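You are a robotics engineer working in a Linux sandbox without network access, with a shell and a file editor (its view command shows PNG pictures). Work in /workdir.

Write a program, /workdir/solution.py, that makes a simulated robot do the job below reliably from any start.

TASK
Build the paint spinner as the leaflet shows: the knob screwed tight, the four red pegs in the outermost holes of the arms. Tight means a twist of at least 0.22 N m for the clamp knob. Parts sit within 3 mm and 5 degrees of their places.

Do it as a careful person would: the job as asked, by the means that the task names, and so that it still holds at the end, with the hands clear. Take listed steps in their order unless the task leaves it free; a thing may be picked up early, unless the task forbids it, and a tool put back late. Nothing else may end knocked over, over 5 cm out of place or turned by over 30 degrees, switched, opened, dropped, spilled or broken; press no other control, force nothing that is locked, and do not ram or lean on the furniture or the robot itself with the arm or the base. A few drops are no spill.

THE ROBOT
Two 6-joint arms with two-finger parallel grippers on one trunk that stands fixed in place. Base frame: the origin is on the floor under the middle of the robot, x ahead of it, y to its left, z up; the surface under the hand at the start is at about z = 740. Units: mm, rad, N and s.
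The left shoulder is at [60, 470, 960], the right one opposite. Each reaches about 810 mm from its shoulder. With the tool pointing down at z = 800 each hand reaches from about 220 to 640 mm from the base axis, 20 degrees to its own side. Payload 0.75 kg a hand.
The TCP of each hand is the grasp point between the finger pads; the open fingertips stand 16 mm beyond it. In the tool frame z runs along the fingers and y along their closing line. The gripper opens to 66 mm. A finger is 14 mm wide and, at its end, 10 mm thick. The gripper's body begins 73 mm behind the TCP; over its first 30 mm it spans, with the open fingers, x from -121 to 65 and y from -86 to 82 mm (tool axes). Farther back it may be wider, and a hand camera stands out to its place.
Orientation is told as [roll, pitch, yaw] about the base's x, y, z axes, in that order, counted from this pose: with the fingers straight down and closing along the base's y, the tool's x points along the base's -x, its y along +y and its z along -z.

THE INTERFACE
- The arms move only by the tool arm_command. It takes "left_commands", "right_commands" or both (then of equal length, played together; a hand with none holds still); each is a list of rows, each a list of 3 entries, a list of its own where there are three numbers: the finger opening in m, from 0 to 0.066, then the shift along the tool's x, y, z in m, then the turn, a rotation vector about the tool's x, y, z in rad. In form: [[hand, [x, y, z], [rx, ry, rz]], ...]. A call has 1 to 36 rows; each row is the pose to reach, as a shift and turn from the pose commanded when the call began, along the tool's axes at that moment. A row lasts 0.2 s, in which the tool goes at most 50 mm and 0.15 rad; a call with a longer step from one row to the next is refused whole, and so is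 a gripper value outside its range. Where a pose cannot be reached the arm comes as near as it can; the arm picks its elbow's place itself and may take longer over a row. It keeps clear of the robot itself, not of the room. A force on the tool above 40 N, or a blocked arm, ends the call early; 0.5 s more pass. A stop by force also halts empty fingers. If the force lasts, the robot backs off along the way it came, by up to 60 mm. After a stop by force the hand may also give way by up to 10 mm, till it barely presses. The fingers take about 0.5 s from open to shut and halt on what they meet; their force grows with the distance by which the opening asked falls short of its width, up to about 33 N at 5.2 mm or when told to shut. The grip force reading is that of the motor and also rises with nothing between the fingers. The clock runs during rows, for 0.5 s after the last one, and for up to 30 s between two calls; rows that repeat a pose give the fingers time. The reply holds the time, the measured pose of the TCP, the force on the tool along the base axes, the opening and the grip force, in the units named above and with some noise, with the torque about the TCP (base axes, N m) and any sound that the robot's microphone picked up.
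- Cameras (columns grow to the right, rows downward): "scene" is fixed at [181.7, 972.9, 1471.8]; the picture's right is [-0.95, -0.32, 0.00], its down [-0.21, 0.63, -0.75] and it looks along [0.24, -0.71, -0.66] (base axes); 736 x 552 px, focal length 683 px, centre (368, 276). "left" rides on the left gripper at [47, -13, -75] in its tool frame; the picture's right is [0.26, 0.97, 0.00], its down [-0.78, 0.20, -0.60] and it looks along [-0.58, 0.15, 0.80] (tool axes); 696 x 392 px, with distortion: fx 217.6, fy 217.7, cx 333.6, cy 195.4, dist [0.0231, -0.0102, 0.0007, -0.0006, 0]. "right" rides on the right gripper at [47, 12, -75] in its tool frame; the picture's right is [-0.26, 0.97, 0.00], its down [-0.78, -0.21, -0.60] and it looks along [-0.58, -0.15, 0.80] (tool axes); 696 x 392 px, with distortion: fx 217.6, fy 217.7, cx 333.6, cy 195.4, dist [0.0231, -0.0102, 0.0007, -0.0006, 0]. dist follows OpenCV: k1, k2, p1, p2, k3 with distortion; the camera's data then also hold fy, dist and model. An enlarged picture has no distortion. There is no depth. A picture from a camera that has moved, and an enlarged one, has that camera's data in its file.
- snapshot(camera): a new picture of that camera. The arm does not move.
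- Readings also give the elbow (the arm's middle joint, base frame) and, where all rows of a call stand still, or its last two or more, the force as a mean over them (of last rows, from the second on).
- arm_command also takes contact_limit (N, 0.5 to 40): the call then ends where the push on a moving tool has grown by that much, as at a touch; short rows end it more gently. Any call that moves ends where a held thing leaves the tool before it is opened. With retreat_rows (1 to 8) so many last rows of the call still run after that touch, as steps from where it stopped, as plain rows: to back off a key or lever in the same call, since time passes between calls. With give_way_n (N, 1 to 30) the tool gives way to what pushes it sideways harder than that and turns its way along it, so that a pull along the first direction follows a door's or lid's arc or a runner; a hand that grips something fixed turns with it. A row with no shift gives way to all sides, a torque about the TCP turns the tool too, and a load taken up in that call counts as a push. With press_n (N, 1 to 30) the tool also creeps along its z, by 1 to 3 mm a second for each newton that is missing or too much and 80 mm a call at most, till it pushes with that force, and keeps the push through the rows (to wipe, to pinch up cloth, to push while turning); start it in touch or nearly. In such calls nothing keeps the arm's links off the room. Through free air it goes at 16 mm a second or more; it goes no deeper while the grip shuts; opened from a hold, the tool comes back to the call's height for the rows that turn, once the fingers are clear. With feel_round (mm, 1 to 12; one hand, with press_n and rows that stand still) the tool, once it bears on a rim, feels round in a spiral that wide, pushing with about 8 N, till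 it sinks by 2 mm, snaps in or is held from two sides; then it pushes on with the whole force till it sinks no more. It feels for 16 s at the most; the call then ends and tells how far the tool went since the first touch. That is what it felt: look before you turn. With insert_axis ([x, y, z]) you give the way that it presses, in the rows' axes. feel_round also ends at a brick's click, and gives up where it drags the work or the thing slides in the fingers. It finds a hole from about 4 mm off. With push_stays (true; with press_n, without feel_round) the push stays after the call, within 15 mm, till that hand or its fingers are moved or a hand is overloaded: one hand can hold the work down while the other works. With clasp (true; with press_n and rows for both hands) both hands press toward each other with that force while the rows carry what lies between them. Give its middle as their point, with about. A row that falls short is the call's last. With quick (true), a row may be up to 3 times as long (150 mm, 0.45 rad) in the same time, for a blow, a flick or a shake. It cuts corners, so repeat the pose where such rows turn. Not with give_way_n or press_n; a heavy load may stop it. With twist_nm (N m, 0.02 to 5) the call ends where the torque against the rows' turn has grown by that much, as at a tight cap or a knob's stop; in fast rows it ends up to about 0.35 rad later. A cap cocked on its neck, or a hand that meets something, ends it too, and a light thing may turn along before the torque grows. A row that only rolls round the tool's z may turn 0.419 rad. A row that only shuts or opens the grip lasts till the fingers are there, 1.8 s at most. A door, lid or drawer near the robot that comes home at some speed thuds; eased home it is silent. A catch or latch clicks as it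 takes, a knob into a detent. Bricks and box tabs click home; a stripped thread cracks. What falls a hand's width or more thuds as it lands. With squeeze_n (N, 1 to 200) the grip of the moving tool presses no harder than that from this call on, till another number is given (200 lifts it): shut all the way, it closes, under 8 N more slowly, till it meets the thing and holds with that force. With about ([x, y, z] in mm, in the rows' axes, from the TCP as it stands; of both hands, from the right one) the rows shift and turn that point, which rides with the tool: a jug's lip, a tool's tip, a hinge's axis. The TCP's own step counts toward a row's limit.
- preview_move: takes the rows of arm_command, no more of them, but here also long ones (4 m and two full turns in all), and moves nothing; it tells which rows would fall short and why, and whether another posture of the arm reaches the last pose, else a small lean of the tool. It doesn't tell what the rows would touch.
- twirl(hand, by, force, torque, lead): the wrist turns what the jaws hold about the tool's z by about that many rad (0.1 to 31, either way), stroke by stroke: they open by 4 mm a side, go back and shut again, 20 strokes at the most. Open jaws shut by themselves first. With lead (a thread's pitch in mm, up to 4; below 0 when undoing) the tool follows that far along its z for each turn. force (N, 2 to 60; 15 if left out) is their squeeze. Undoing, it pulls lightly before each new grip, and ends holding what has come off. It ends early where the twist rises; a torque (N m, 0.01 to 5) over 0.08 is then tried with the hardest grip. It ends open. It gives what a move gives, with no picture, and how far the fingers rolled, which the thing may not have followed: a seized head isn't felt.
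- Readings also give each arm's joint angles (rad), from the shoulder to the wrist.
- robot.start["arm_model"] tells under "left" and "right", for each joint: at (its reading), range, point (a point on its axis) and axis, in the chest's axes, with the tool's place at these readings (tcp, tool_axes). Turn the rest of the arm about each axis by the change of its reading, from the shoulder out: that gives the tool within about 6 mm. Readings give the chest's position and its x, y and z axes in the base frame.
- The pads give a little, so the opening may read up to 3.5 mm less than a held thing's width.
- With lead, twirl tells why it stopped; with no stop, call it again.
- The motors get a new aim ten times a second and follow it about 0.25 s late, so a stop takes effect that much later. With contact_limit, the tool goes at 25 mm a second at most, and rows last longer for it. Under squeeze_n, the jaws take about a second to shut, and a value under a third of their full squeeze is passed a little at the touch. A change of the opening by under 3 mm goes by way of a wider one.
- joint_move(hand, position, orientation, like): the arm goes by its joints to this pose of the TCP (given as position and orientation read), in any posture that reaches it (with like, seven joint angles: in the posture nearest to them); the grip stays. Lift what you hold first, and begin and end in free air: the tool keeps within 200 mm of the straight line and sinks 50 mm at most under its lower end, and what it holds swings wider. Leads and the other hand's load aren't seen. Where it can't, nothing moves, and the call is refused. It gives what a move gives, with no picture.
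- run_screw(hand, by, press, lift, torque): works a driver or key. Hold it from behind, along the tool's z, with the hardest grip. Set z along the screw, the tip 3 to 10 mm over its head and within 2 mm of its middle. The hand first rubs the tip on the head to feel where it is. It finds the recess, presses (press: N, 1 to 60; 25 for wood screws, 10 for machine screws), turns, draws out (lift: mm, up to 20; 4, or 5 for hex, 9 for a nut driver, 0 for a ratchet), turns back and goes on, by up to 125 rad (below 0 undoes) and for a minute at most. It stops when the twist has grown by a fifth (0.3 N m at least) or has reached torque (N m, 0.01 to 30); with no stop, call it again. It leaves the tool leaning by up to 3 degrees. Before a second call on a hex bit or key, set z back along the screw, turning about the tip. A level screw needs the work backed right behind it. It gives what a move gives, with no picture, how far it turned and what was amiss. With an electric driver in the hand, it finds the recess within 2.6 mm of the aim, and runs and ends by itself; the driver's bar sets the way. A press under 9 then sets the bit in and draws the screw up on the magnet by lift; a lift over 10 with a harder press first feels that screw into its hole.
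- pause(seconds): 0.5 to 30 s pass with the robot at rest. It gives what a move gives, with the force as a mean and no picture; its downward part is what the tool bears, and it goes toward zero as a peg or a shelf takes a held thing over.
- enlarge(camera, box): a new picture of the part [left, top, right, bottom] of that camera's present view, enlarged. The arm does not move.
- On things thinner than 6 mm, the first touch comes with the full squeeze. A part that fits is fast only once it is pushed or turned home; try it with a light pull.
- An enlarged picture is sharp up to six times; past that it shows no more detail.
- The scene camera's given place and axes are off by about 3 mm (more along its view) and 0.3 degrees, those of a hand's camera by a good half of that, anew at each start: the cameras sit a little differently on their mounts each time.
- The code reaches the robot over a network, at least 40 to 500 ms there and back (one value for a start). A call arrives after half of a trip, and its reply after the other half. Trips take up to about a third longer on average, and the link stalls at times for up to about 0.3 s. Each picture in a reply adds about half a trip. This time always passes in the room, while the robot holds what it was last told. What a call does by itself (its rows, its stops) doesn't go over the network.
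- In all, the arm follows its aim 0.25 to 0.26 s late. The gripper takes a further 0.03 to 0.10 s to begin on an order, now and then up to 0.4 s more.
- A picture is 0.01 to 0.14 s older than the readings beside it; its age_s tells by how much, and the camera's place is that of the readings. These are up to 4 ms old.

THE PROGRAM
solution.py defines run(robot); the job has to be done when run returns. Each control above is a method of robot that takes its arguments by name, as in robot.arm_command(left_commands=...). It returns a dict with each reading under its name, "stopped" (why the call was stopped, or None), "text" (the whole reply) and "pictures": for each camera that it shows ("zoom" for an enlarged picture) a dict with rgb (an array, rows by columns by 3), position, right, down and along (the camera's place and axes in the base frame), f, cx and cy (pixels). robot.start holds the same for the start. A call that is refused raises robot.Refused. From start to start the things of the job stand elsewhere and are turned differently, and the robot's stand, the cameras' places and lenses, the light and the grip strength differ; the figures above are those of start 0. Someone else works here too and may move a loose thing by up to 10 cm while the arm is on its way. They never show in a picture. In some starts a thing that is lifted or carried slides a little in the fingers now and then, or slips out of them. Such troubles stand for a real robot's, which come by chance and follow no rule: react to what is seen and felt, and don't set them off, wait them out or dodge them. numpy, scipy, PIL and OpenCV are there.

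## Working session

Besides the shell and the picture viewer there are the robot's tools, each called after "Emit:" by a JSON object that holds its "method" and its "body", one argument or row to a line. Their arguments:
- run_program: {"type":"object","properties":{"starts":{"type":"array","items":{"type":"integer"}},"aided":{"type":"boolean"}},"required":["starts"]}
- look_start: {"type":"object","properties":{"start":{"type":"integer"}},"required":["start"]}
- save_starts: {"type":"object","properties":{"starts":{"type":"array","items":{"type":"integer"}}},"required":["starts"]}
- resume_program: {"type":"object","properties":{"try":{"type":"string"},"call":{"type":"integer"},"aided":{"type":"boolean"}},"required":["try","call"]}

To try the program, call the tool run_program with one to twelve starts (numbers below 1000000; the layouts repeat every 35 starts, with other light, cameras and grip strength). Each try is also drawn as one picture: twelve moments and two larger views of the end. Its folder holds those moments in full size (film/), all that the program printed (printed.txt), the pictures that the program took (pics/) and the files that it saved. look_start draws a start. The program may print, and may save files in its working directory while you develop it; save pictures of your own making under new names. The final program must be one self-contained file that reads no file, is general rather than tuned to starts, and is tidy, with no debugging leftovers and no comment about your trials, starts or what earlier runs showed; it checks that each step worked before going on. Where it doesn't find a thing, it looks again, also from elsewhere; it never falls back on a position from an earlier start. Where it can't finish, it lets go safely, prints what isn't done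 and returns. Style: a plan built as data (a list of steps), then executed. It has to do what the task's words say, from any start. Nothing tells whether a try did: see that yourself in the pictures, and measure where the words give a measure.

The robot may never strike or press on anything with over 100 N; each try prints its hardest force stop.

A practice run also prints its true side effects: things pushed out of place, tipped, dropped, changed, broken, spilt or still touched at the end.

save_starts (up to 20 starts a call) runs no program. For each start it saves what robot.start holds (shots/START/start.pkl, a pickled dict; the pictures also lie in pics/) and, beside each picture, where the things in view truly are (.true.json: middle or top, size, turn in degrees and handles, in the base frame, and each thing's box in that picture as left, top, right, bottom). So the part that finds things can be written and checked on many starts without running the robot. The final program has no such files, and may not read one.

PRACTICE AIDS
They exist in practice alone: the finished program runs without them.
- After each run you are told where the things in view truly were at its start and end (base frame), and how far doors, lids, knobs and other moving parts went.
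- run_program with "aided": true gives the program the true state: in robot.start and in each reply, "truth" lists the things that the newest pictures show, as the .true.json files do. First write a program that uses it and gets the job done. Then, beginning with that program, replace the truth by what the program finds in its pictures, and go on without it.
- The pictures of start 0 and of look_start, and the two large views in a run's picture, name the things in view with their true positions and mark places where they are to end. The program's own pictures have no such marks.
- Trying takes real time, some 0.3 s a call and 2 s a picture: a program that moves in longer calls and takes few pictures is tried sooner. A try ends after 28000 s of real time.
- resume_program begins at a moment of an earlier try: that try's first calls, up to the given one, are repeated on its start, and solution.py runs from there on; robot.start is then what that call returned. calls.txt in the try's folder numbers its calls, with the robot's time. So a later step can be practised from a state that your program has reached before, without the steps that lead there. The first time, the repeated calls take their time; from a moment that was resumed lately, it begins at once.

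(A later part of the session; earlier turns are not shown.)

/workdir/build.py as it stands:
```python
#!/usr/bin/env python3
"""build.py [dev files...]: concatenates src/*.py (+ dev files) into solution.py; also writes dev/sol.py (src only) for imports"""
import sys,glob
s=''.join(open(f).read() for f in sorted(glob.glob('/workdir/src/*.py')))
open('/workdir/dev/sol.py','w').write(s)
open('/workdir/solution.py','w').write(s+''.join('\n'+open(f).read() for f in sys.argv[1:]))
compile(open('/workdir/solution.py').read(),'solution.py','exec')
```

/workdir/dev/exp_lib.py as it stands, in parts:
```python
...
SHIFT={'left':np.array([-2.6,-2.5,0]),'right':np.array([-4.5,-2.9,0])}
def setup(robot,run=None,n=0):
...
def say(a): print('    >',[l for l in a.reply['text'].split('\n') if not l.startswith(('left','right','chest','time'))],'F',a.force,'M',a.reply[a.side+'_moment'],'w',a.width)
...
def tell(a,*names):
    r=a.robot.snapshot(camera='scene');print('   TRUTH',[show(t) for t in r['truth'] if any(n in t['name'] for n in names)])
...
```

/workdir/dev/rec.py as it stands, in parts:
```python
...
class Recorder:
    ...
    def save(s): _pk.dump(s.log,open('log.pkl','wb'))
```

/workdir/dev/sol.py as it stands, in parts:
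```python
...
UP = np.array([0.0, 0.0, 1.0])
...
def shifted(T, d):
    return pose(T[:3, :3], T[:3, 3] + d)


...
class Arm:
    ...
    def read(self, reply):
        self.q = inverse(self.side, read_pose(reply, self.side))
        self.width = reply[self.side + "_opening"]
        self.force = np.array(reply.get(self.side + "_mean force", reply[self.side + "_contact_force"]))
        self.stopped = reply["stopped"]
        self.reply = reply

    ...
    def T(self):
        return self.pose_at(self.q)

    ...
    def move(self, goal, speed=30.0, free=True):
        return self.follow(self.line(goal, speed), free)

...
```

Emit:
{"method": "resume_program", "body": {
  "try": "017_start22",
  "call": 248,
  "aided": true
}}

```text
start 22: the program ran to its end; ended at 651 s after 129 calls; force stops 0; side effects: sp knob is still touched; picture: runs/019_start22/film.png
truly, at the start (base frame, mm): spinner foot middle [418.0, 199.0, 777.0], turned 79.0 degrees; splash bowl middle [448.0, 453.0, 788.0], turned -88.0 degrees; ball bearing middle [292.0, 62.0, 751.0], turned 134.0 degrees; spinner hub middle [291.0, -19.0, 772.0], turned -11.0 degrees; blue spinner arm middle [470.0, -222.0, 750.0], turned 164.0 degrees; orange spinner arm middle [444.0, -16.0, 752.0], turned 87.0 degrees; carrier peg middle [358.0, 89.0, 766.0], turned -129.0 degrees; carrier peg middle [565.0, 208.0, 766.0], turned 136.0 degrees; carrier peg middle [321.0, -201.0, 766.0], turned -136.0 degrees; carrier peg middle [592.0, 96.0, 766.0], turned -140.0 degrees; clamp knob middle [271.0, -100.0, 755.0], turned 126.0 degrees; peg holder middle [551.0, -44.0, 753.0], turned -90.0 degrees; spinner board middle [448.0, 247.0, 743.0], turned -90.0 degrees
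truly, at the end (base frame, mm): splash bowl middle [418.0, 198.0, 810.0], turned -84.0 degrees; spinner hub middle [418.0, 198.0, 812.0], turned 23.0 degrees; blue spinner arm middle [419.0, 198.0, 822.0], turned 23.0 degrees; orange spinner arm middle [418.0, 198.0, 822.0], turned 113.0 degrees; carrier peg middle [300.0, 300.0, 766.0], turned -130.0 degrees; carrier peg middle [321.0, -201.0, 766.0], turned -136.0 degrees; carrier peg middle [592.0, 96.0, 766.0], turned -140.0 degrees; clamp knob middle [419.0, 198.0, 844.0], turned -155.0 degrees; spinner board middle [448.0, 247.0, 743.0], turned -90.0 degrees; peg holder middle [552.0, -44.0, 753.0], turned -90.0 degrees; teal t-shirt middle [300.0, -595.0, 762.0]; spinner leaflet middle [748.0, 202.0, 873.0], turned -89.0 degrees
8.8
    > [] F [-0.4 -0.2 -4.3] M [0.1, -0.09, -0.04] w 18.8
   d 4.0 [-0.8  0.1 -1.9] [-1.3 -1.3  1.2]  []
   d 8.0 [-0.4 -0.3 -0.3] [-2.9 -2.5  6. ]  []
   d 10.0 [0.5 0.3 1.8] [-1.2 -1.4  8.4]  []
    > [] F [-1.9 -2.7  4.5] M [-0.03, 0.04, 0.04] w 40.2
  left ('orange spinner arm', [346.0, -42.0, 752.0], 90.0, 0, [746.0, 758.0])
pick err [-0.6  0.   0.1] w 33.0
    > [] F [-0.2  0.6 -3.3] M [0.11, -0.08, -0.03] w 33.0
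   d 4.0 [-0.3 -1.1 -3.7] [-3.9 -7.6  4. ]  []
   d 8.0 [0.5 0.1 0.1] [-2.6 -4.7  6.7]  []
   d 10.0 [0.7 0.6 2.1] [-4.1 -9.6  9.1]  []
    > [] F [-0.9 -3.   7.3] M [-0.25, -0.19, 0.0] w 54.9
  left ('clamp knob', [280.0, 1.0, 755.0], 125.0, 0, [746.0, 764.0])
pick err [-0.6 -0.   0.2] w 19.0
    > [] F [ 1.2 -1.2 -3.6] M [-0.1, -0.04, 0.01] w 19.0
  servo ('orange spinner arm', [418.0, 199.0, 850.0], 113.0, 0, [843.0, 857.0]) e [ 0.  -0.5] tool [-0.3  0.  -0.4]
   d 3.0 [ 0.5  0.9 -1.5] [ 0.4 -1.3  1.4]  []
   d 6.0 [ 0.   1.  -0.3] [0.6 0.1 1.7]  []
   d 9.0 [-0.5  0.5 -1.2] [ 0.6 -0.3  1.2]  []
   d 12.0 [-0.7  0.2 -0.3] [-4.7  3.1 -0.1]  []
   d 15.0 [-0.   0.1  1. ] [ 1.7 -1.3  2.7]  []
   d 18.0 [-0.  -0.  -0.2] [ 0.4 -1.1  1.6]  []
   d 21.0 [-0.5  0.6 -0.1] [-2.7  1.8  0.7]  []
   d 24.0 [ 1.1 -0.8  1.2] [ 0.5 -0.6  2.9]  []
   d 27.0 [ 0.1 -0.2 -0.9] [1.8 0.3 2. ]  []
   d 29.0 [ 0.1 -0.2  0.9] [-0.3  1.   6.3]  []
    > [] F [-2.1  1.5 -0. ] M [-0.03, -0.11, -0.04] w 35.9
  left ('orange spinner arm', [418.0, 199.0, 822.0], 113.0, 0, [816.0, 828.0])
   TRUTH [('spinner hub', [418.0, 198.0, 812.0], 23.0, 0, [786.0, 839.0]), ('blue spinner arm', [418.0, 199.0, 822.0], 23.0, 0, [816.0, 828.0]), ('orange spinner arm', [418.0, 199.0, 822.0], 113.0, 0, [816.0, 828.0])]
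pick err [ 0.4 -0.3 -0.3] w 33.2
    > [] F [-0.6  1.3 -4.2] M [-0.09, -0.07, 0.02] w 33.2
  servo ('clamp knob', [418.0, 200.0, 854.0], -155.0, 0, [845.0, 863.0]) e [ 0.  -1.5] tool [0.3 0.2 1. ]
  servo ('clamp knob', [418.0, 199.0, 853.0], -155.0, 0, [843.0, 862.0]) e [ 0.  -0.5] tool [-0.   0.4 -0.3]
   d 2.0 [ 0.4 -0.7  0.4] [ 1.7 -1.4  2.8]  []
   d 4.0 [ 0.  -0.3 -0.3] [ 1.4 -0.2  1.9]  []
   d 6.0 [-0.3  0.  -0.2] [-2.1  2.2  1. ]  []
   d 8.0 [-0.3  0.1 -0.3] [-7.   4.6  1.7]  []
   d 10.0 [ 0.9 -0.5  1.8] [ 2.  -1.1 14.1]  []
   d 11.0 [ 1.  -0.5  2.7] [ 2.3 -1.6 15.9]  []
   d 13.0 [ 1.1 -0.6  4.7] [ 1.  -0.4 16.1]  []
   TRUTH [('spinner hub', [418.0, 198.0, 812.0], 23.0, 0, [786.0, 839.0]), ('clamp knob', [419.0, 198.0, 844.0], -155.0, 0, [835.0, 854.0])]
```

```bash
cd /workdir
cat > dev/exp_p4.py <<'E'
def run(robot):
    robot=Recorder(robot)
    try:
        A=setup(robot,'019_start22',377);L,R=A['left'],A['right'];S=SHIFT['left'];SR=SHIFT['right'];C=np.array([418,198.5,0])
        L.move(shifted(L.T,-UP*1),3,free=False);say(L);tell(L,'knob','hub')
        for by in(1.5,4,6):
            L.read(robot.twirl(hand='left',by=by,force=15,torque=.3,lead=1.25));say(L);print(L.reply['time_s'],L.T[:3,3],L.q*57.3);tell(L,'knob','hub')
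    finally: robot.save()
E
tail -1 runs/019_start22/calls.txt; ./build.py dev/rec.py dev/cal22.py dev/exp_lib.py dev/exp_p4.py
```

```text
377 651.1 s snapshot
```

Emit:
{"method": "resume_program", "body": {
  "try": "019_start22",
  "call": 377,
  "aided": true
}}

```text
start 22: the program ran to its end; ended at 739 s after 8 calls; force stops 0; side effects: sp knob is still touched; picture: runs/020_start22/film.png
truly, at the start (base frame, mm): spinner foot middle [418.0, 199.0, 777.0], turned 79.0 degrees; splash bowl middle [448.0, 453.0, 788.0], turned -88.0 degrees; ball bearing middle [292.0, 62.0, 751.0], turned 134.0 degrees; spinner hub middle [291.0, -19.0, 772.0], turned -11.0 degrees; blue spinner arm middle [470.0, -222.0, 750.0], turned 164.0 degrees; orange spinner arm middle [444.0, -16.0, 752.0], turned 87.0 degrees; carrier peg middle [358.0, 89.0, 766.0], turned -129.0 degrees; carrier peg middle [565.0, 208.0, 766.0], turned 136.0 degrees; carrier peg middle [321.0, -201.0, 766.0], turned -136.0 degrees; carrier peg middle [592.0, 96.0, 766.0], turned -140.0 degrees; clamp knob middle [271.0, -100.0, 755.0], turned 126.0 degrees; peg holder middle [551.0, -44.0, 753.0], turned -90.0 degrees; spinner board middle [448.0, 247.0, 743.0], turned -90.0 degrees
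truly, at the end (base frame, mm): splash bowl middle [418.0, 198.0, 810.0], turned -84.0 degrees; spinner hub middle [417.0, 198.0, 813.0], turned 140.0 degrees; blue spinner arm middle [418.0, 198.0, 822.0], turned 140.0 degrees; orange spinner arm middle [418.0, 198.0, 822.0], turned -130.0 degrees; carrier peg middle [300.0, 300.0, 766.0], turned -130.0 degrees; carrier peg middle [321.0, -201.0, 766.0], turned -136.0 degrees; carrier peg middle [592.0, 96.0, 766.0], turned -140.0 degrees; clamp knob middle [418.0, 198.0, 843.0], turned 38.0 degrees; spinner board middle [448.0, 246.0, 743.0], turned -90.0 degrees; peg holder middle [552.0, -44.0, 753.0], turned -90.0 degrees; teal t-shirt middle [300.0, -595.0, 762.0]; spinner leaflet middle [748.0, 202.0, 873.0], turned -89.0 degrees
    > [] F [-3.3  2.2 16.3] M [0.01, 0.07, 0.04] w 33.0
   TRUTH [('spinner hub', [418.0, 198.0, 812.0], 23.0, 0, [786.0, 839.0]), ('clamp knob', [419.0, 198.0, 844.0], -155.0, 0, [835.0, 854.0])]
    > ['fingers rolled: 1.501', 'strokes: 2'] F [-0.1  0.1  3.1] M [-0.01, 0.06, 0.04] w 51.3
659.0 [413.2 196.1 846.2] [-37.9  27.5  93.3   1.   59.4  80.1]
   TRUTH [('spinner hub', [418.0, 198.0, 812.0], 22.0, 0, [786.0, 839.0]), ('clamp knob', [418.0, 198.0, 844.0], 120.0, 0, [835.0, 853.0])]
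    > ['fingers rolled: 3.997', 'strokes: 2'] F [ 4.2 -2.8  0.5] M [0.09, 0.08, -0.02] w 66.0
695.7 [409.1 194.2 853.3] [-38.3  26.5  93.3   0.8  60.4 127.3]
   TRUTH [('spinner hub', [418.0, 198.0, 812.0], -63.0, 0, [786.0, 839.0]), ('clamp knob', [418.0, 198.0, 844.0], -108.0, 0, [835.0, 853.0])]
    > ['fingers rolled: 3.735', 'strokes: 5', 'stopped: the arm has no room for the strokes'] F [1.2 0.5 0.7] M [-0.15, -0.04, 0.05] w 33.2
738.4 [418.4 193.5 852.5] [-37.8  27.8  91.3   1.1  61.  167.1]
   TRUTH [('spinner hub', [418.0, 198.0, 812.0], 140.0, 0, [786.0, 839.0]), ('clamp knob', [418.0, 198.0, 843.0], 38.0, 0, [834.0, 853.0])]
```

```bash
cd /workdir && ls && wc -l src/* dev/* && cat build.py
```

```text
build.py
dev
pics
runs
shots
solution.py
src
start0
tmp
   99 src/a_geometry.py
  169 src/b_arm.py
   69 src/c_view.py
  105 src/d_calibration.py
   68 dev/arm0.py
   45 dev/cal1.py
   33 dev/cal2.py
    1 dev/cal22.py
   25 dev/cal3.py
    5 dev/calls.py
   34 dev/carve.py
   10 dev/exp_hand.py
   49 dev/exp_lib.py
   15 dev/exp_p1.py
   15 dev/exp_p2.py
   17 dev/exp_p3.py
    8 dev/exp_p4.py
   14 dev/exp_survey.py
    6 dev/film.py
   35 dev/fr.py
   28 dev/geo0.py
   15 dev/jt.py
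   21 dev/kin0.py
   10 dev/plot.py
   26 dev/rec.py
  442 dev/sol.py
   28 dev/tcal.py
   24 dev/tcal2.py
   26 dev/tcol.py
   12 dev/tru.py
   98 dev/v0.py
 1552 total
#!/usr/bin/env python3
"""build.py [dev files...]: concatenates src/*.py (+ dev files) into solution.py; also writes dev/sol.py (src only) for imports"""
import sys,glob
s=''.join(open(f).read() for f in sorted(glob.glob('/workdir/src/*.py')))
open('/workdir/dev/sol.py','w').write(s)
open('/workdir/solution.py','w').write(s+''.join('\n'+open(f).read() for f in sys.argv[1:]))
compile(open('/workdir/solution.py').read(),'solution.py','exec')
```

```bash
cd /workdir && cat src/a_geometry.py src/b_arm.py
```

```text
"""Builds the paint spinner: foot, bowl, bearing, hub, two arms, knob and four pegs.

The hands first calibrate their joints and cameras from pictures of the bench.  Every part is
then found by fitting its edges, measured again in the fingers and checked after it is set.
Lengths are in mm, angles in rad; a pose is a 4 x 4 matrix.
"""
import itertools

import cv2
import numpy as np
from scipy import sparse
from scipy.optimize import least_squares
from scipy.spatial.transform import Rotation

BOARD_Z = 746.0
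TABLE_Z = 740.0
UP = np.array([0.0, 0.0, 1.0])
FINGERS_DOWN = np.diag([-1.0, 1.0, -1.0])


class Trouble(Exception):
    """A step did not work out."""


# ---------------------------------------------------------------- geometry

def pose(R=np.eye(3), p=(0, 0, 0)):
    T = np.eye(4)
    T[:3, :3], T[:3, 3] = R, p
    return T


def inv(T):
    return pose(T[:3, :3].T, -T[:3, :3].T @ T[:3, 3])


def apply(T, points):
    return np.asarray(points, float) @ T[:3, :3].T + T[:3, 3]


def rot(vector):
    return cv2.Rodrigues(np.array(vector, float))[0]


def rotvec(R):
    return Rotation.from_matrix(R[:3, :3]).as_rotvec()


def rot_y(a):
    c, s = np.cos(a), np.sin(a)
    return np.array([[c, 0, s], [0, 1, 0], [-s, 0, c]])


def rot_z(a):
    c, s = np.cos(a), np.sin(a)
    return np.array([[c, -s, 0], [s, c, 0], [0, 0, 1]])


def norm(v):
    return float(np.linalg.norm(v))


def unit(v):
    return np.asarray(v, float) / (norm(v) + 1e-12)


def wrap(a, period=2 * np.pi):
    return (a + period / 2) % period - period / 2


def heading(v):
    return float(np.arctan2(v[1], v[0]))


def angle(a, b):
    return float(np.arccos(np.clip(unit(a) @ unit(b), -1, 1)))


def swing(a, b):
    """The smallest rotation that takes direction a to direction b."""
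    return rot(unit(np.cross(a, b)) * angle(a, b))


def shifted(T, d):
    return pose(T[:3, :3], T[:3, 3] + d)


def nudged(T, x):
    """T after a small shift x[:3] and turn x[3:] in its own axes."""
    return T @ pose(rot(x[3:6]), x[:3])


def upright(x, y, z, yaw=0.0):
    return pose(rot_z(yaw), (x, y, z))


def tool_pose(p, yaw=0.0, lean=0.0):
    """Fingers down, then leaning so that they point ahead along the heading yaw."""
    return pose(rot_z(yaw) @ rot_y(-lean) @ FINGERS_DOWN, p)


# ---------------------------------------------------------------- arms

SHOULDER = {"left": np.array([60.0, 470, 960]), "right": np.array([60.0, -470, 960])}
ELBOW = np.array([59.55, 0, 300])
FOREARM = 300.0
HAND = 199.7
JOINT_LOW = np.array([-3.0, -1.75, 0.33, -1.5, 0.2, -2.95])
JOINT_HIGH = np.array([3.0, 1.2, 3.0, 1.5, 2.12, 2.95])
LAG_GAIN = np.array([0.5, 0.6, 0.45, 0.45, 0.35, 0.35])
WIDE_OPEN = 66.0


def forward(side, q):
    R = rot_z(q[0]) @ rot_y(q[1])
    p = SHOULDER[side] + R @ ELBOW
    R = R @ rot_y(q[2])
    p = p + R[:, 2] * FOREARM
    R = R @ rot_z(q[3]) @ rot_y(q[4]) @ rot_z(q[5])
    return pose(R, p + R[:, 2] * HAND)


def inverse(side, T):
    """Joint angles for a tool pose, elbow up; out of reach, the elbow comes out straight."""
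    wrist = T[:3, 3] - HAND * T[:3, 2] - SHOULDER[side]
    upper, kink = norm(ELBOW), np.arctan2(ELBOW[0], ELBOW[2])
    bend = np.arccos(np.clip((wrist @ wrist - upper ** 2 - FOREARM ** 2) / (2 * upper * FOREARM), -1, 1))
    lift = (np.arctan2(np.hypot(wrist[0], wrist[1]), wrist[2])
            - np.arctan2(FOREARM * np.sin(bend), upper + FOREARM * np.cos(bend)))
    M = (rot_z(heading(wrist)) @ rot_y(lift + bend)).T @ T[:3, :3]
    return np.array([heading(wrist), lift - kink, bend + kink, np.arctan2(M[1, 2], M[0, 2]),
                     np.arccos(np.clip(M[2, 2], -1, 1)), np.arctan2(M[2, 1], -M[2, 0])])


def weight_levers(q):
    """How far out the weight hangs from each joint, roughly and from a middle posture, in m."""
    hand = 0.1 * np.sin(q[1] + q[2] + q[4])
    fore = 0.2 * np.sin(q[1] + q[2]) + hand / 2
    return np.array([0, 0.25 * np.sin(q[1] + 0.2) + fore - 0.3, fore - 0.2, 0.1 * np.sin(q[3]), hand, 0])


def usual_lag(q, way):
    """By how much the joints trail their command, from weight and friction, when moving that way."""
    levers = weight_levers(q)
    sag = np.array([0, 7.0, 3.5, 0, 0, 0]) + np.array([0, 45, 68, 0, 136, 0]) * levers
    friction = np.array([1.5, 17.5 + 40 * levers[1], 4.5, 1.5, 3.0, 3.0])
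    return (way * friction - sag) / 1000


def read_pose(reply, side):
    R = Rotation.from_euler("xyz", reply[side + "_orientation"]).as_matrix() @ FINGERS_DOWN
    return pose(R, reply[side + "_position"])


class Arm:
    """One arm, moved in true poses: joint offsets, sag and friction are made up for."""

    def __init__(self, robot, side):
        self.robot, self.side = robot, side
        self.sign = 1 if side == "left" else -1
        self.offsets = np.zeros(6)
        self.flex = np.zeros(6)
        self.given_mount = inv(read_pose(robot.start, side)) @ camera_pose(robot.start["pictures"][side])
        self.mount = self.given_mount
        self.opening = WIDE_OPEN
        self.read(robot.start)
        self.take_up()
        self.extra_lag = np.zeros((2, 6))

    def read(self, reply):
        self.q = inverse(self.side, read_pose(reply, self.side))
        self.width = reply[self.side + "_opening"]
        self.force = np.array(reply.get(self.side + "_mean force", reply[self.side + "_contact_force"]))
        self.stopped = reply["stopped"]
        self.reply = reply

    def pose_at(self, q):
        return forward(self.side, q + self.offsets + self.flex * weight_levers(q))

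    @property
    def T(self):
        return self.pose_at(self.q)

    def joints(self, T):
        q = inverse(self.side, T) - self.offsets
        return q - self.flex * weight_levers(q)

    def reaches(self, T, margin=0.0):
        q = self.joints(T)
        return bool(np.all(q > JOINT_LOW + margin) and np.all(q < JOINT_HIGH - margin))

    def send(self, rows, **options):
        self.read(self.robot.arm_command(**{self.side + "_commands": rows}, **options))
        self.command = self.command @ pose(rot(rows[-1][2]), 1000 * np.array(rows[-1][1]))
        if self.stopped:
            self.take_up()

    def take_up(self):
        """Notes that the robot has made the measured pose the commanded one."""
        self.command = forward(self.side, self.q)

    def resync(self):
        """In free air: commands the present pose outright, so that the command is known exactly."""
        T = forward(self.side, self.q + usual_lag(self.q, 0))
        self.read(self.robot.joint_move(
            hand=self.side, position=list(T[:3, 3]), like=list(self.reply[self.side + "_joint angles"]),
            orientation=list(Rotation.from_matrix(T[:3, :3] @ FINGERS_DOWN).as_euler("xyz"))))
        self.command = T
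        self.extra_lag[:] = 0

    def follow(self, path, free=True):
        """Runs along true poses, a row each.  In free air it learns how the joints trail."""
        start = q = self.q
        aims, way = [inverse(self.side, self.command)], np.zeros(6)
        lag = aims[0] - q
        for T in path:
            step = self.joints(T) - q
            q = q + step
            way = np.clip(way + step / 0.002, -1, 1)
            wanted = usual_lag(q, np.sign(step)) + np.where(step > 0, *self.extra_lag)
            lag = lag + (wanted - lag) * np.minimum(abs(step) / 0.002, 1)
            D = inv(forward(self.side, aims[-1])) @ forward(self.side, q + lag)
            aims += list(np.linspace(aims[-1], q + lag, 2 + int(max(norm(D[:3, 3]) / 45, norm(rotvec(D)) / 0.13)))[1:])
        aims = aims[1:] + aims[-1:]
        for part in np.array_split(aims, -(-len(aims) // 36)):
            steps = [inv(self.command) @ forward(self.side, aim) for aim in part]
            self.send([[self.opening / 1000, list(D[:3, 3] / 1000), list(rotvec(D))] for D in steps])
            if self.stopped:
                return False
        if abs(self.q - start).max() > 0.3:
            self.extra_lag *= 0.5
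        elif free:
            learnt = LAG_GAIN * np.clip(q - self.q, -0.012, 0.012)
            self.extra_lag += [learnt * np.clip(way, 0.25, 1), learnt * np.clip(-way, 0.25, 1)]
        return True

    def line(self, goal, speed):
        """Poses on the straight way to goal, eased at both ends; speed is in mm a row."""
        start = self.T
        q0, q1 = inverse(self.side, start), inverse(self.side, goal)
        turn = max(norm(rotvec(inv(start) @ goal)), abs(q1[5] - q0[5]))
        rows = max(norm(goal[:3, 3] - start[:3, 3]) / speed, turn / min(0.1, speed * 0.005))
        count = int(np.ceil(rows)) + (2 if rows > 2 else 0) or 1
        pace = np.minimum(np.minimum(np.arange(1, count + 1), np.arange(count, 0, -1)), 3.0)
        path = []
        for s in np.cumsum(pace) / pace.sum():
            R = start[:3, :3] @ rot(rotvec(inv(start) @ goal) * s)
            if turn > 1.5:
                R = forward(self.side, q0 + s * (q1 - q0))[:3, :3]
            path.append(pose(R, start[:3, 3] + s * (goal[:3, 3] - start[:3, 3])))
        return path

    def move(self, goal, speed=30.0, free=True):
        return self.follow(self.line(goal, speed), free)

    def settle(self, goal, within=0.7, tries=6, speed=8.0):
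        """Moves to goal and corrects till the readings agree with it."""
        for _ in range(tries):
            if not self.move(goal, speed):
                return False
            if norm(self.T[:3, 3] - goal[:3, 3]) < within:
                break
        return True

    def fingers(self, opening, **options):
        self.opening = float(np.clip(opening, 0, WIDE_OPEN))
        self.send([[self.opening / 1000, [0, 0, 0], [0, 0, 0]]] * 2, **options)
        return self.width
```

```bash
cd /workdir && cat src/c_view.py src/d_calibration.py
```

```text
# ---------------------------------------------------------------- pictures

# Cross-sections of a finger: z, half width, inner and outer face (from the pad outward).
FINGER = np.array([(17.0, 7.8, -0.3, 6.0), (-38, 20.3, 2.3, 21), (-42, 25.5, 3.5, 25), (-48, 27, 4.5, 25.8),
                   (-54, 25.5, 5.3, 26), (-58, 19, 5.5, 26), (-73, 19, 6, 28)])


def camera_pose(picture):
    u, _, v = np.linalg.svd(np.array([picture["right"], picture["down"], picture["along"]]).T)
    return pose(u @ v, picture["position"])


def sample(image, pixels):
    return cv2.remap(image, pixels.astype(np.float32), None, cv2.INTER_LINEAR, borderMode=cv2.BORDER_REPLICATE)


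def board_coloured(rgb):
    r, g, b = np.moveaxis(np.log(rgb.astype(np.float32) + 1), -1, 0)
    return ((abs(r - b - 0.33) < 0.15) & (abs(r - g - 0.15) < 0.11) & (g > 4.2)).astype(np.float32)


class View:
    """A picture from a hand's camera, placed by that arm's calibration."""

    def __init__(self, picture, arm):
        self.arm = arm
        self.rgb = picture["rgb"]
        self.size = np.array(self.rgb.shape[1::-1])
        self.focal = np.array([picture["f"], picture.get("fy", picture["f"])])
        self.centre = np.array([picture["cx"], picture["cy"]])
        self.dist = np.array(picture.get("dist", np.zeros(5)), float)
        self.q = inverse(arm.side, camera_pose(picture) @ inv(arm.given_mount))
        self.width = arm.width
        self.place()

    def place(self):
        self.tool = self.arm.pose_at(self.q)
        self.T = self.tool @ self.arm.mount
        self.eye = self.T[:3, 3]
        self.fingers = np.zeros(self.rgb.shape[:2], np.uint8)
        for sign, k in itertools.product((-1, 1), range(len(FINGER) - 1)):
            corners = [(s * half, sign * (self.width / 2 + y), z)
                       for z, half, *faces in FINGER[k:k + 2] for s in (-1, 1) for y in faces]
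            outline = cv2.convexHull(self.project(apply(self.tool, corners)).round().astype(np.int32))
            cv2.fillConvexPoly(self.fingers, outline, 1)

    def to_pixels(self, local):
        xy = local[..., :2] / np.maximum(local[..., 2:], 1e-2)
        if self.dist.any():
            k1, k2, p1, p2 = self.dist[:4]
            x, y = np.clip(xy[..., 0], -2, 2), np.clip(xy[..., 1], -2, 2)
            r2 = np.minimum(x * x + y * y, 4)
            xy = xy * (1 + k1 * r2 + k2 * r2 * r2)[..., None] + np.stack(
                [2 * p1 * x * y + p2 * (r2 + 2 * x * x), p1 * (r2 + 2 * y * y) + 2 * p2 * x * y], -1)
        return np.clip(xy * self.focal + self.centre, -3e4, 3e4)

    def project(self, points):
        return self.to_pixels((points - self.eye) @ self.T[:3, :3])

    def clear(self, margin):
        """The pixels that lie at least margin from the fingers and inside the picture."""
        free = np.pad(1 - self.fingers[2:-2, 2:-2], 2)
        return cv2.distanceTransform(free, cv2.DIST_L2, 3) > margin

    def shows(self, points, margin=2.0):
        at = np.clip(self.project(points).round().astype(int), 0, self.size - 1)
        return self.clear(margin)[at[..., 1], at[..., 0]] & ((points - self.eye) @ self.T[:3, 2] > 15)


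# ---------------------------------------------------------------- calibration

# Planes on which pictures are flattened for matching: corner, two axes and size.
PLANES = [(np.array([150.0, -850, BOARD_Z]), np.array([1.0, 0, 0]), np.array([0, 1.0, 0]), (620, 1700)),
          (np.array([610.0, -260, 690]), np.array([0.59, 0, 0.81]), np.array([0, 1.0, 0]), (430, 860))]


def features(view, plane):
    """A view's features: rays (camera axes), places on the plane, descriptors, and which are on bare board."""
    corner, a, b, size = plane
    grid = corner + np.arange(size[0])[None, :, None] * a + np.arange(size[1])[:, None, None] * b
    sight = grid - view.eye
    distance = np.linalg.norm(sight, axis=2)
    usable = view.shows(grid, 7) & (distance < 620) & (abs(sight @ np.cross(a, b)) > 0.35 * distance)
    x, y, w, h = cv2.boundingRect(usable.astype(np.uint8))
    if min(w, h) < 40:
        return None
    window = np.s_[y:y + h, x:x + w]
    colour = cv2.remap(view.rgb, view.project(grid[window]).astype(np.float32), None, cv2.INTER_CUBIC)
    flat = cv2.cvtColor(colour, cv2.COLOR_RGB2GRAY)
    sift = cv2.SIFT_create(contrastThreshold=0.012, edgeThreshold=7, enable_precise_upscale=True)
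    found = {k.pt: k for k in sift.detect(flat, usable[window].astype(np.uint8)) if 3 < k.size < 22}
    keys = sorted(found.values(), key=lambda k: -k.response)[:900]
    if len(keys) < 8:
        return None
    for key in keys:
        key.angle = 0
    keys, descriptors = sift.compute(flat, keys)
    places = np.array([corner + (k.pt[0] + x) * a + (k.pt[1] + y) * b for k in keys])
    rays = (places - view.eye) @ view.T[:3, :3]
    descriptors = np.sqrt(descriptors / descriptors.sum(1, keepdims=True))
    bare = cv2.blur(board_coloured(colour), (25, 25)) > 0.8
    on_board = np.array([bare[int(k.pt[1]), int(k.pt[0])] and k.size < 10 and a[2] == 0 for k in keys])
    return rays / np.linalg.norm(rays, axis=1, keepdims=True), places, descriptors, on_board


def ray_gap(eye_a, ray_a, eye_b, ray_b):
    """By what angle two rays miss each other, and where they come nearest."""
    base = eye_b - eye_a
    normal_a, normal_b = np.cross(base, ray_a), np.cross(base, ray_b)
    gap = (normal_a * ray_b).sum(-1) / np.sqrt((normal_a ** 2 + normal_b ** 2).sum(-1) + 1e-9)
    cos = (ray_a * ray_b).sum(-1)
    reach = ((base * ray_a).sum(-1) - cos * (base * ray_b).sum(-1)) / (1 - cos ** 2 + 1e-9)
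    return gap, eye_a + reach[..., None] * ray_a


def matches(views, tolerance):
    """Pairs of rays to the same feature: two view numbers, two rays and 'on the board' a row."""
    rows = []
    for plane in PLANES:
        found = [(k, f) for k, f in enumerate(features(view, plane) for view in views) if f]
        for (i, (rays_i, at_i, desc_i, flat_i)), (j, (rays_j, at_j, desc_j, _)) in itertools.combinations(found, 2):
            unlike = np.sqrt(np.maximum(2 - 2 * desc_i @ desc_j.T, 0))
            unlike[np.linalg.norm(at_i[:, None] - at_j, axis=2) > 150] = 0.75
            best = unlike.argmin(1)
            first, second = np.partition(unlike, 1, axis=1)[:, :2].T
            good = (first < 0.8 * second) & (first < 0.5) & (unlike.argmin(0)[best] == np.arange(len(best)))
            a, b = rays_i[good], rays_j[best[good]]
            gap, _ = ray_gap(views[i].eye, a @ views[i].T[:3, :3].T, views[j].eye, b @ views[j].T[:3, :3].T)
            if (abs(gap) < tolerance).sum() >= 4:
                rows.append(np.c_[np.tile([i, j], (len(a), 1)), a, b, flat_i[good]][abs(gap) < tolerance])
    return np.vstack(rows) if rows else np.zeros((0, 9))


def calibrate(arms, views):
    """Fits joint offsets, flex and camera mounts so that matched rays meet; tells how well."""
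    pairs = matches(views, 0.15)
    if len(pairs) < 200:
        return False
    i, j = pairs[:, 0].astype(int), pairs[:, 1].astype(int)
    pair = i * len(views) + j
    flat = pairs[:, 8] > 0
    weight = np.r_[np.minimum(1, np.sqrt(25 / np.bincount(pair)[pair])), np.ones(flat.sum())]
    spread = np.r_[np.tile([0.02, 0.012, 0.012, 0.05, 0.04, 0.04, 1.5, 1.5, 2, 0.003, 0.003, 0.003,
                            0.02, 0.02, 0.03, 0.03], 2), np.tile([0.25] * 3 + [0.0008] * 3, len(views))]

    def rays(x):
        x = x * spread
        for arm, own in zip(arms, x[:32].reshape(2, 16)):
            arm.offsets, arm.mount = own[:6], nudged(arm.given_mount, own[6:12])
            arm.flex = np.r_[0, own[12:], 0]
        T = np.array([nudged(view.arm.pose_at(view.q), own) @ view.arm.mount
                      for view, own in zip(views, x[32:].reshape(-1, 6))])
        return (T[i, :3, 3], np.einsum("nab,nb->na", T[i, :3, :3], pairs[:, 2:5]),
                T[j, :3, 3], np.einsum("nab,nb->na", T[j, :3, :3], pairs[:, 5:8]))

    def misses(x):
        eye_a, ray_a, eye_b, ray_b = rays(x)
        spot = eye_a[flat] + ray_a[flat] * (BOARD_Z - eye_a[flat, 2:]) / np.minimum(ray_a[flat, 2:], -0.1)
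        sight, across = spot - eye_b[flat], np.cross(ray_b[flat], np.cross(ray_b[flat], (eye_a - eye_b)[flat]))
        off_board = (sight * across).sum(1) / (np.linalg.norm(sight, axis=1) * np.linalg.norm(across, axis=1) + 1e-9)
        return np.r_[ray_gap(eye_a, ray_a, eye_b, ray_b)[0], off_board / 1.7] / 0.0015

    x = np.zeros(len(spread))
    for scale in (30, 15, 8, 4, 2.5, 1.5, 1.5, 1.2, 1.2, 1.2):
        miss = misses(x)
        J = np.array([misses(x + step) - miss for step in 1e-3 * np.eye(len(x))]).T / 1e-3
        w = weight ** 2 / (1 + (miss / scale) ** 2) / max(1, scale / 2) ** 2
        x = x - np.linalg.solve(J.T @ (w[:, None] * J) + np.eye(len(x)), J.T @ (w * miss) + x)
    agree = abs(misses(x)) < 2
    for view in views:
        view.place()
    return agree.sum() > 150 and agree.mean() > 0.4
```

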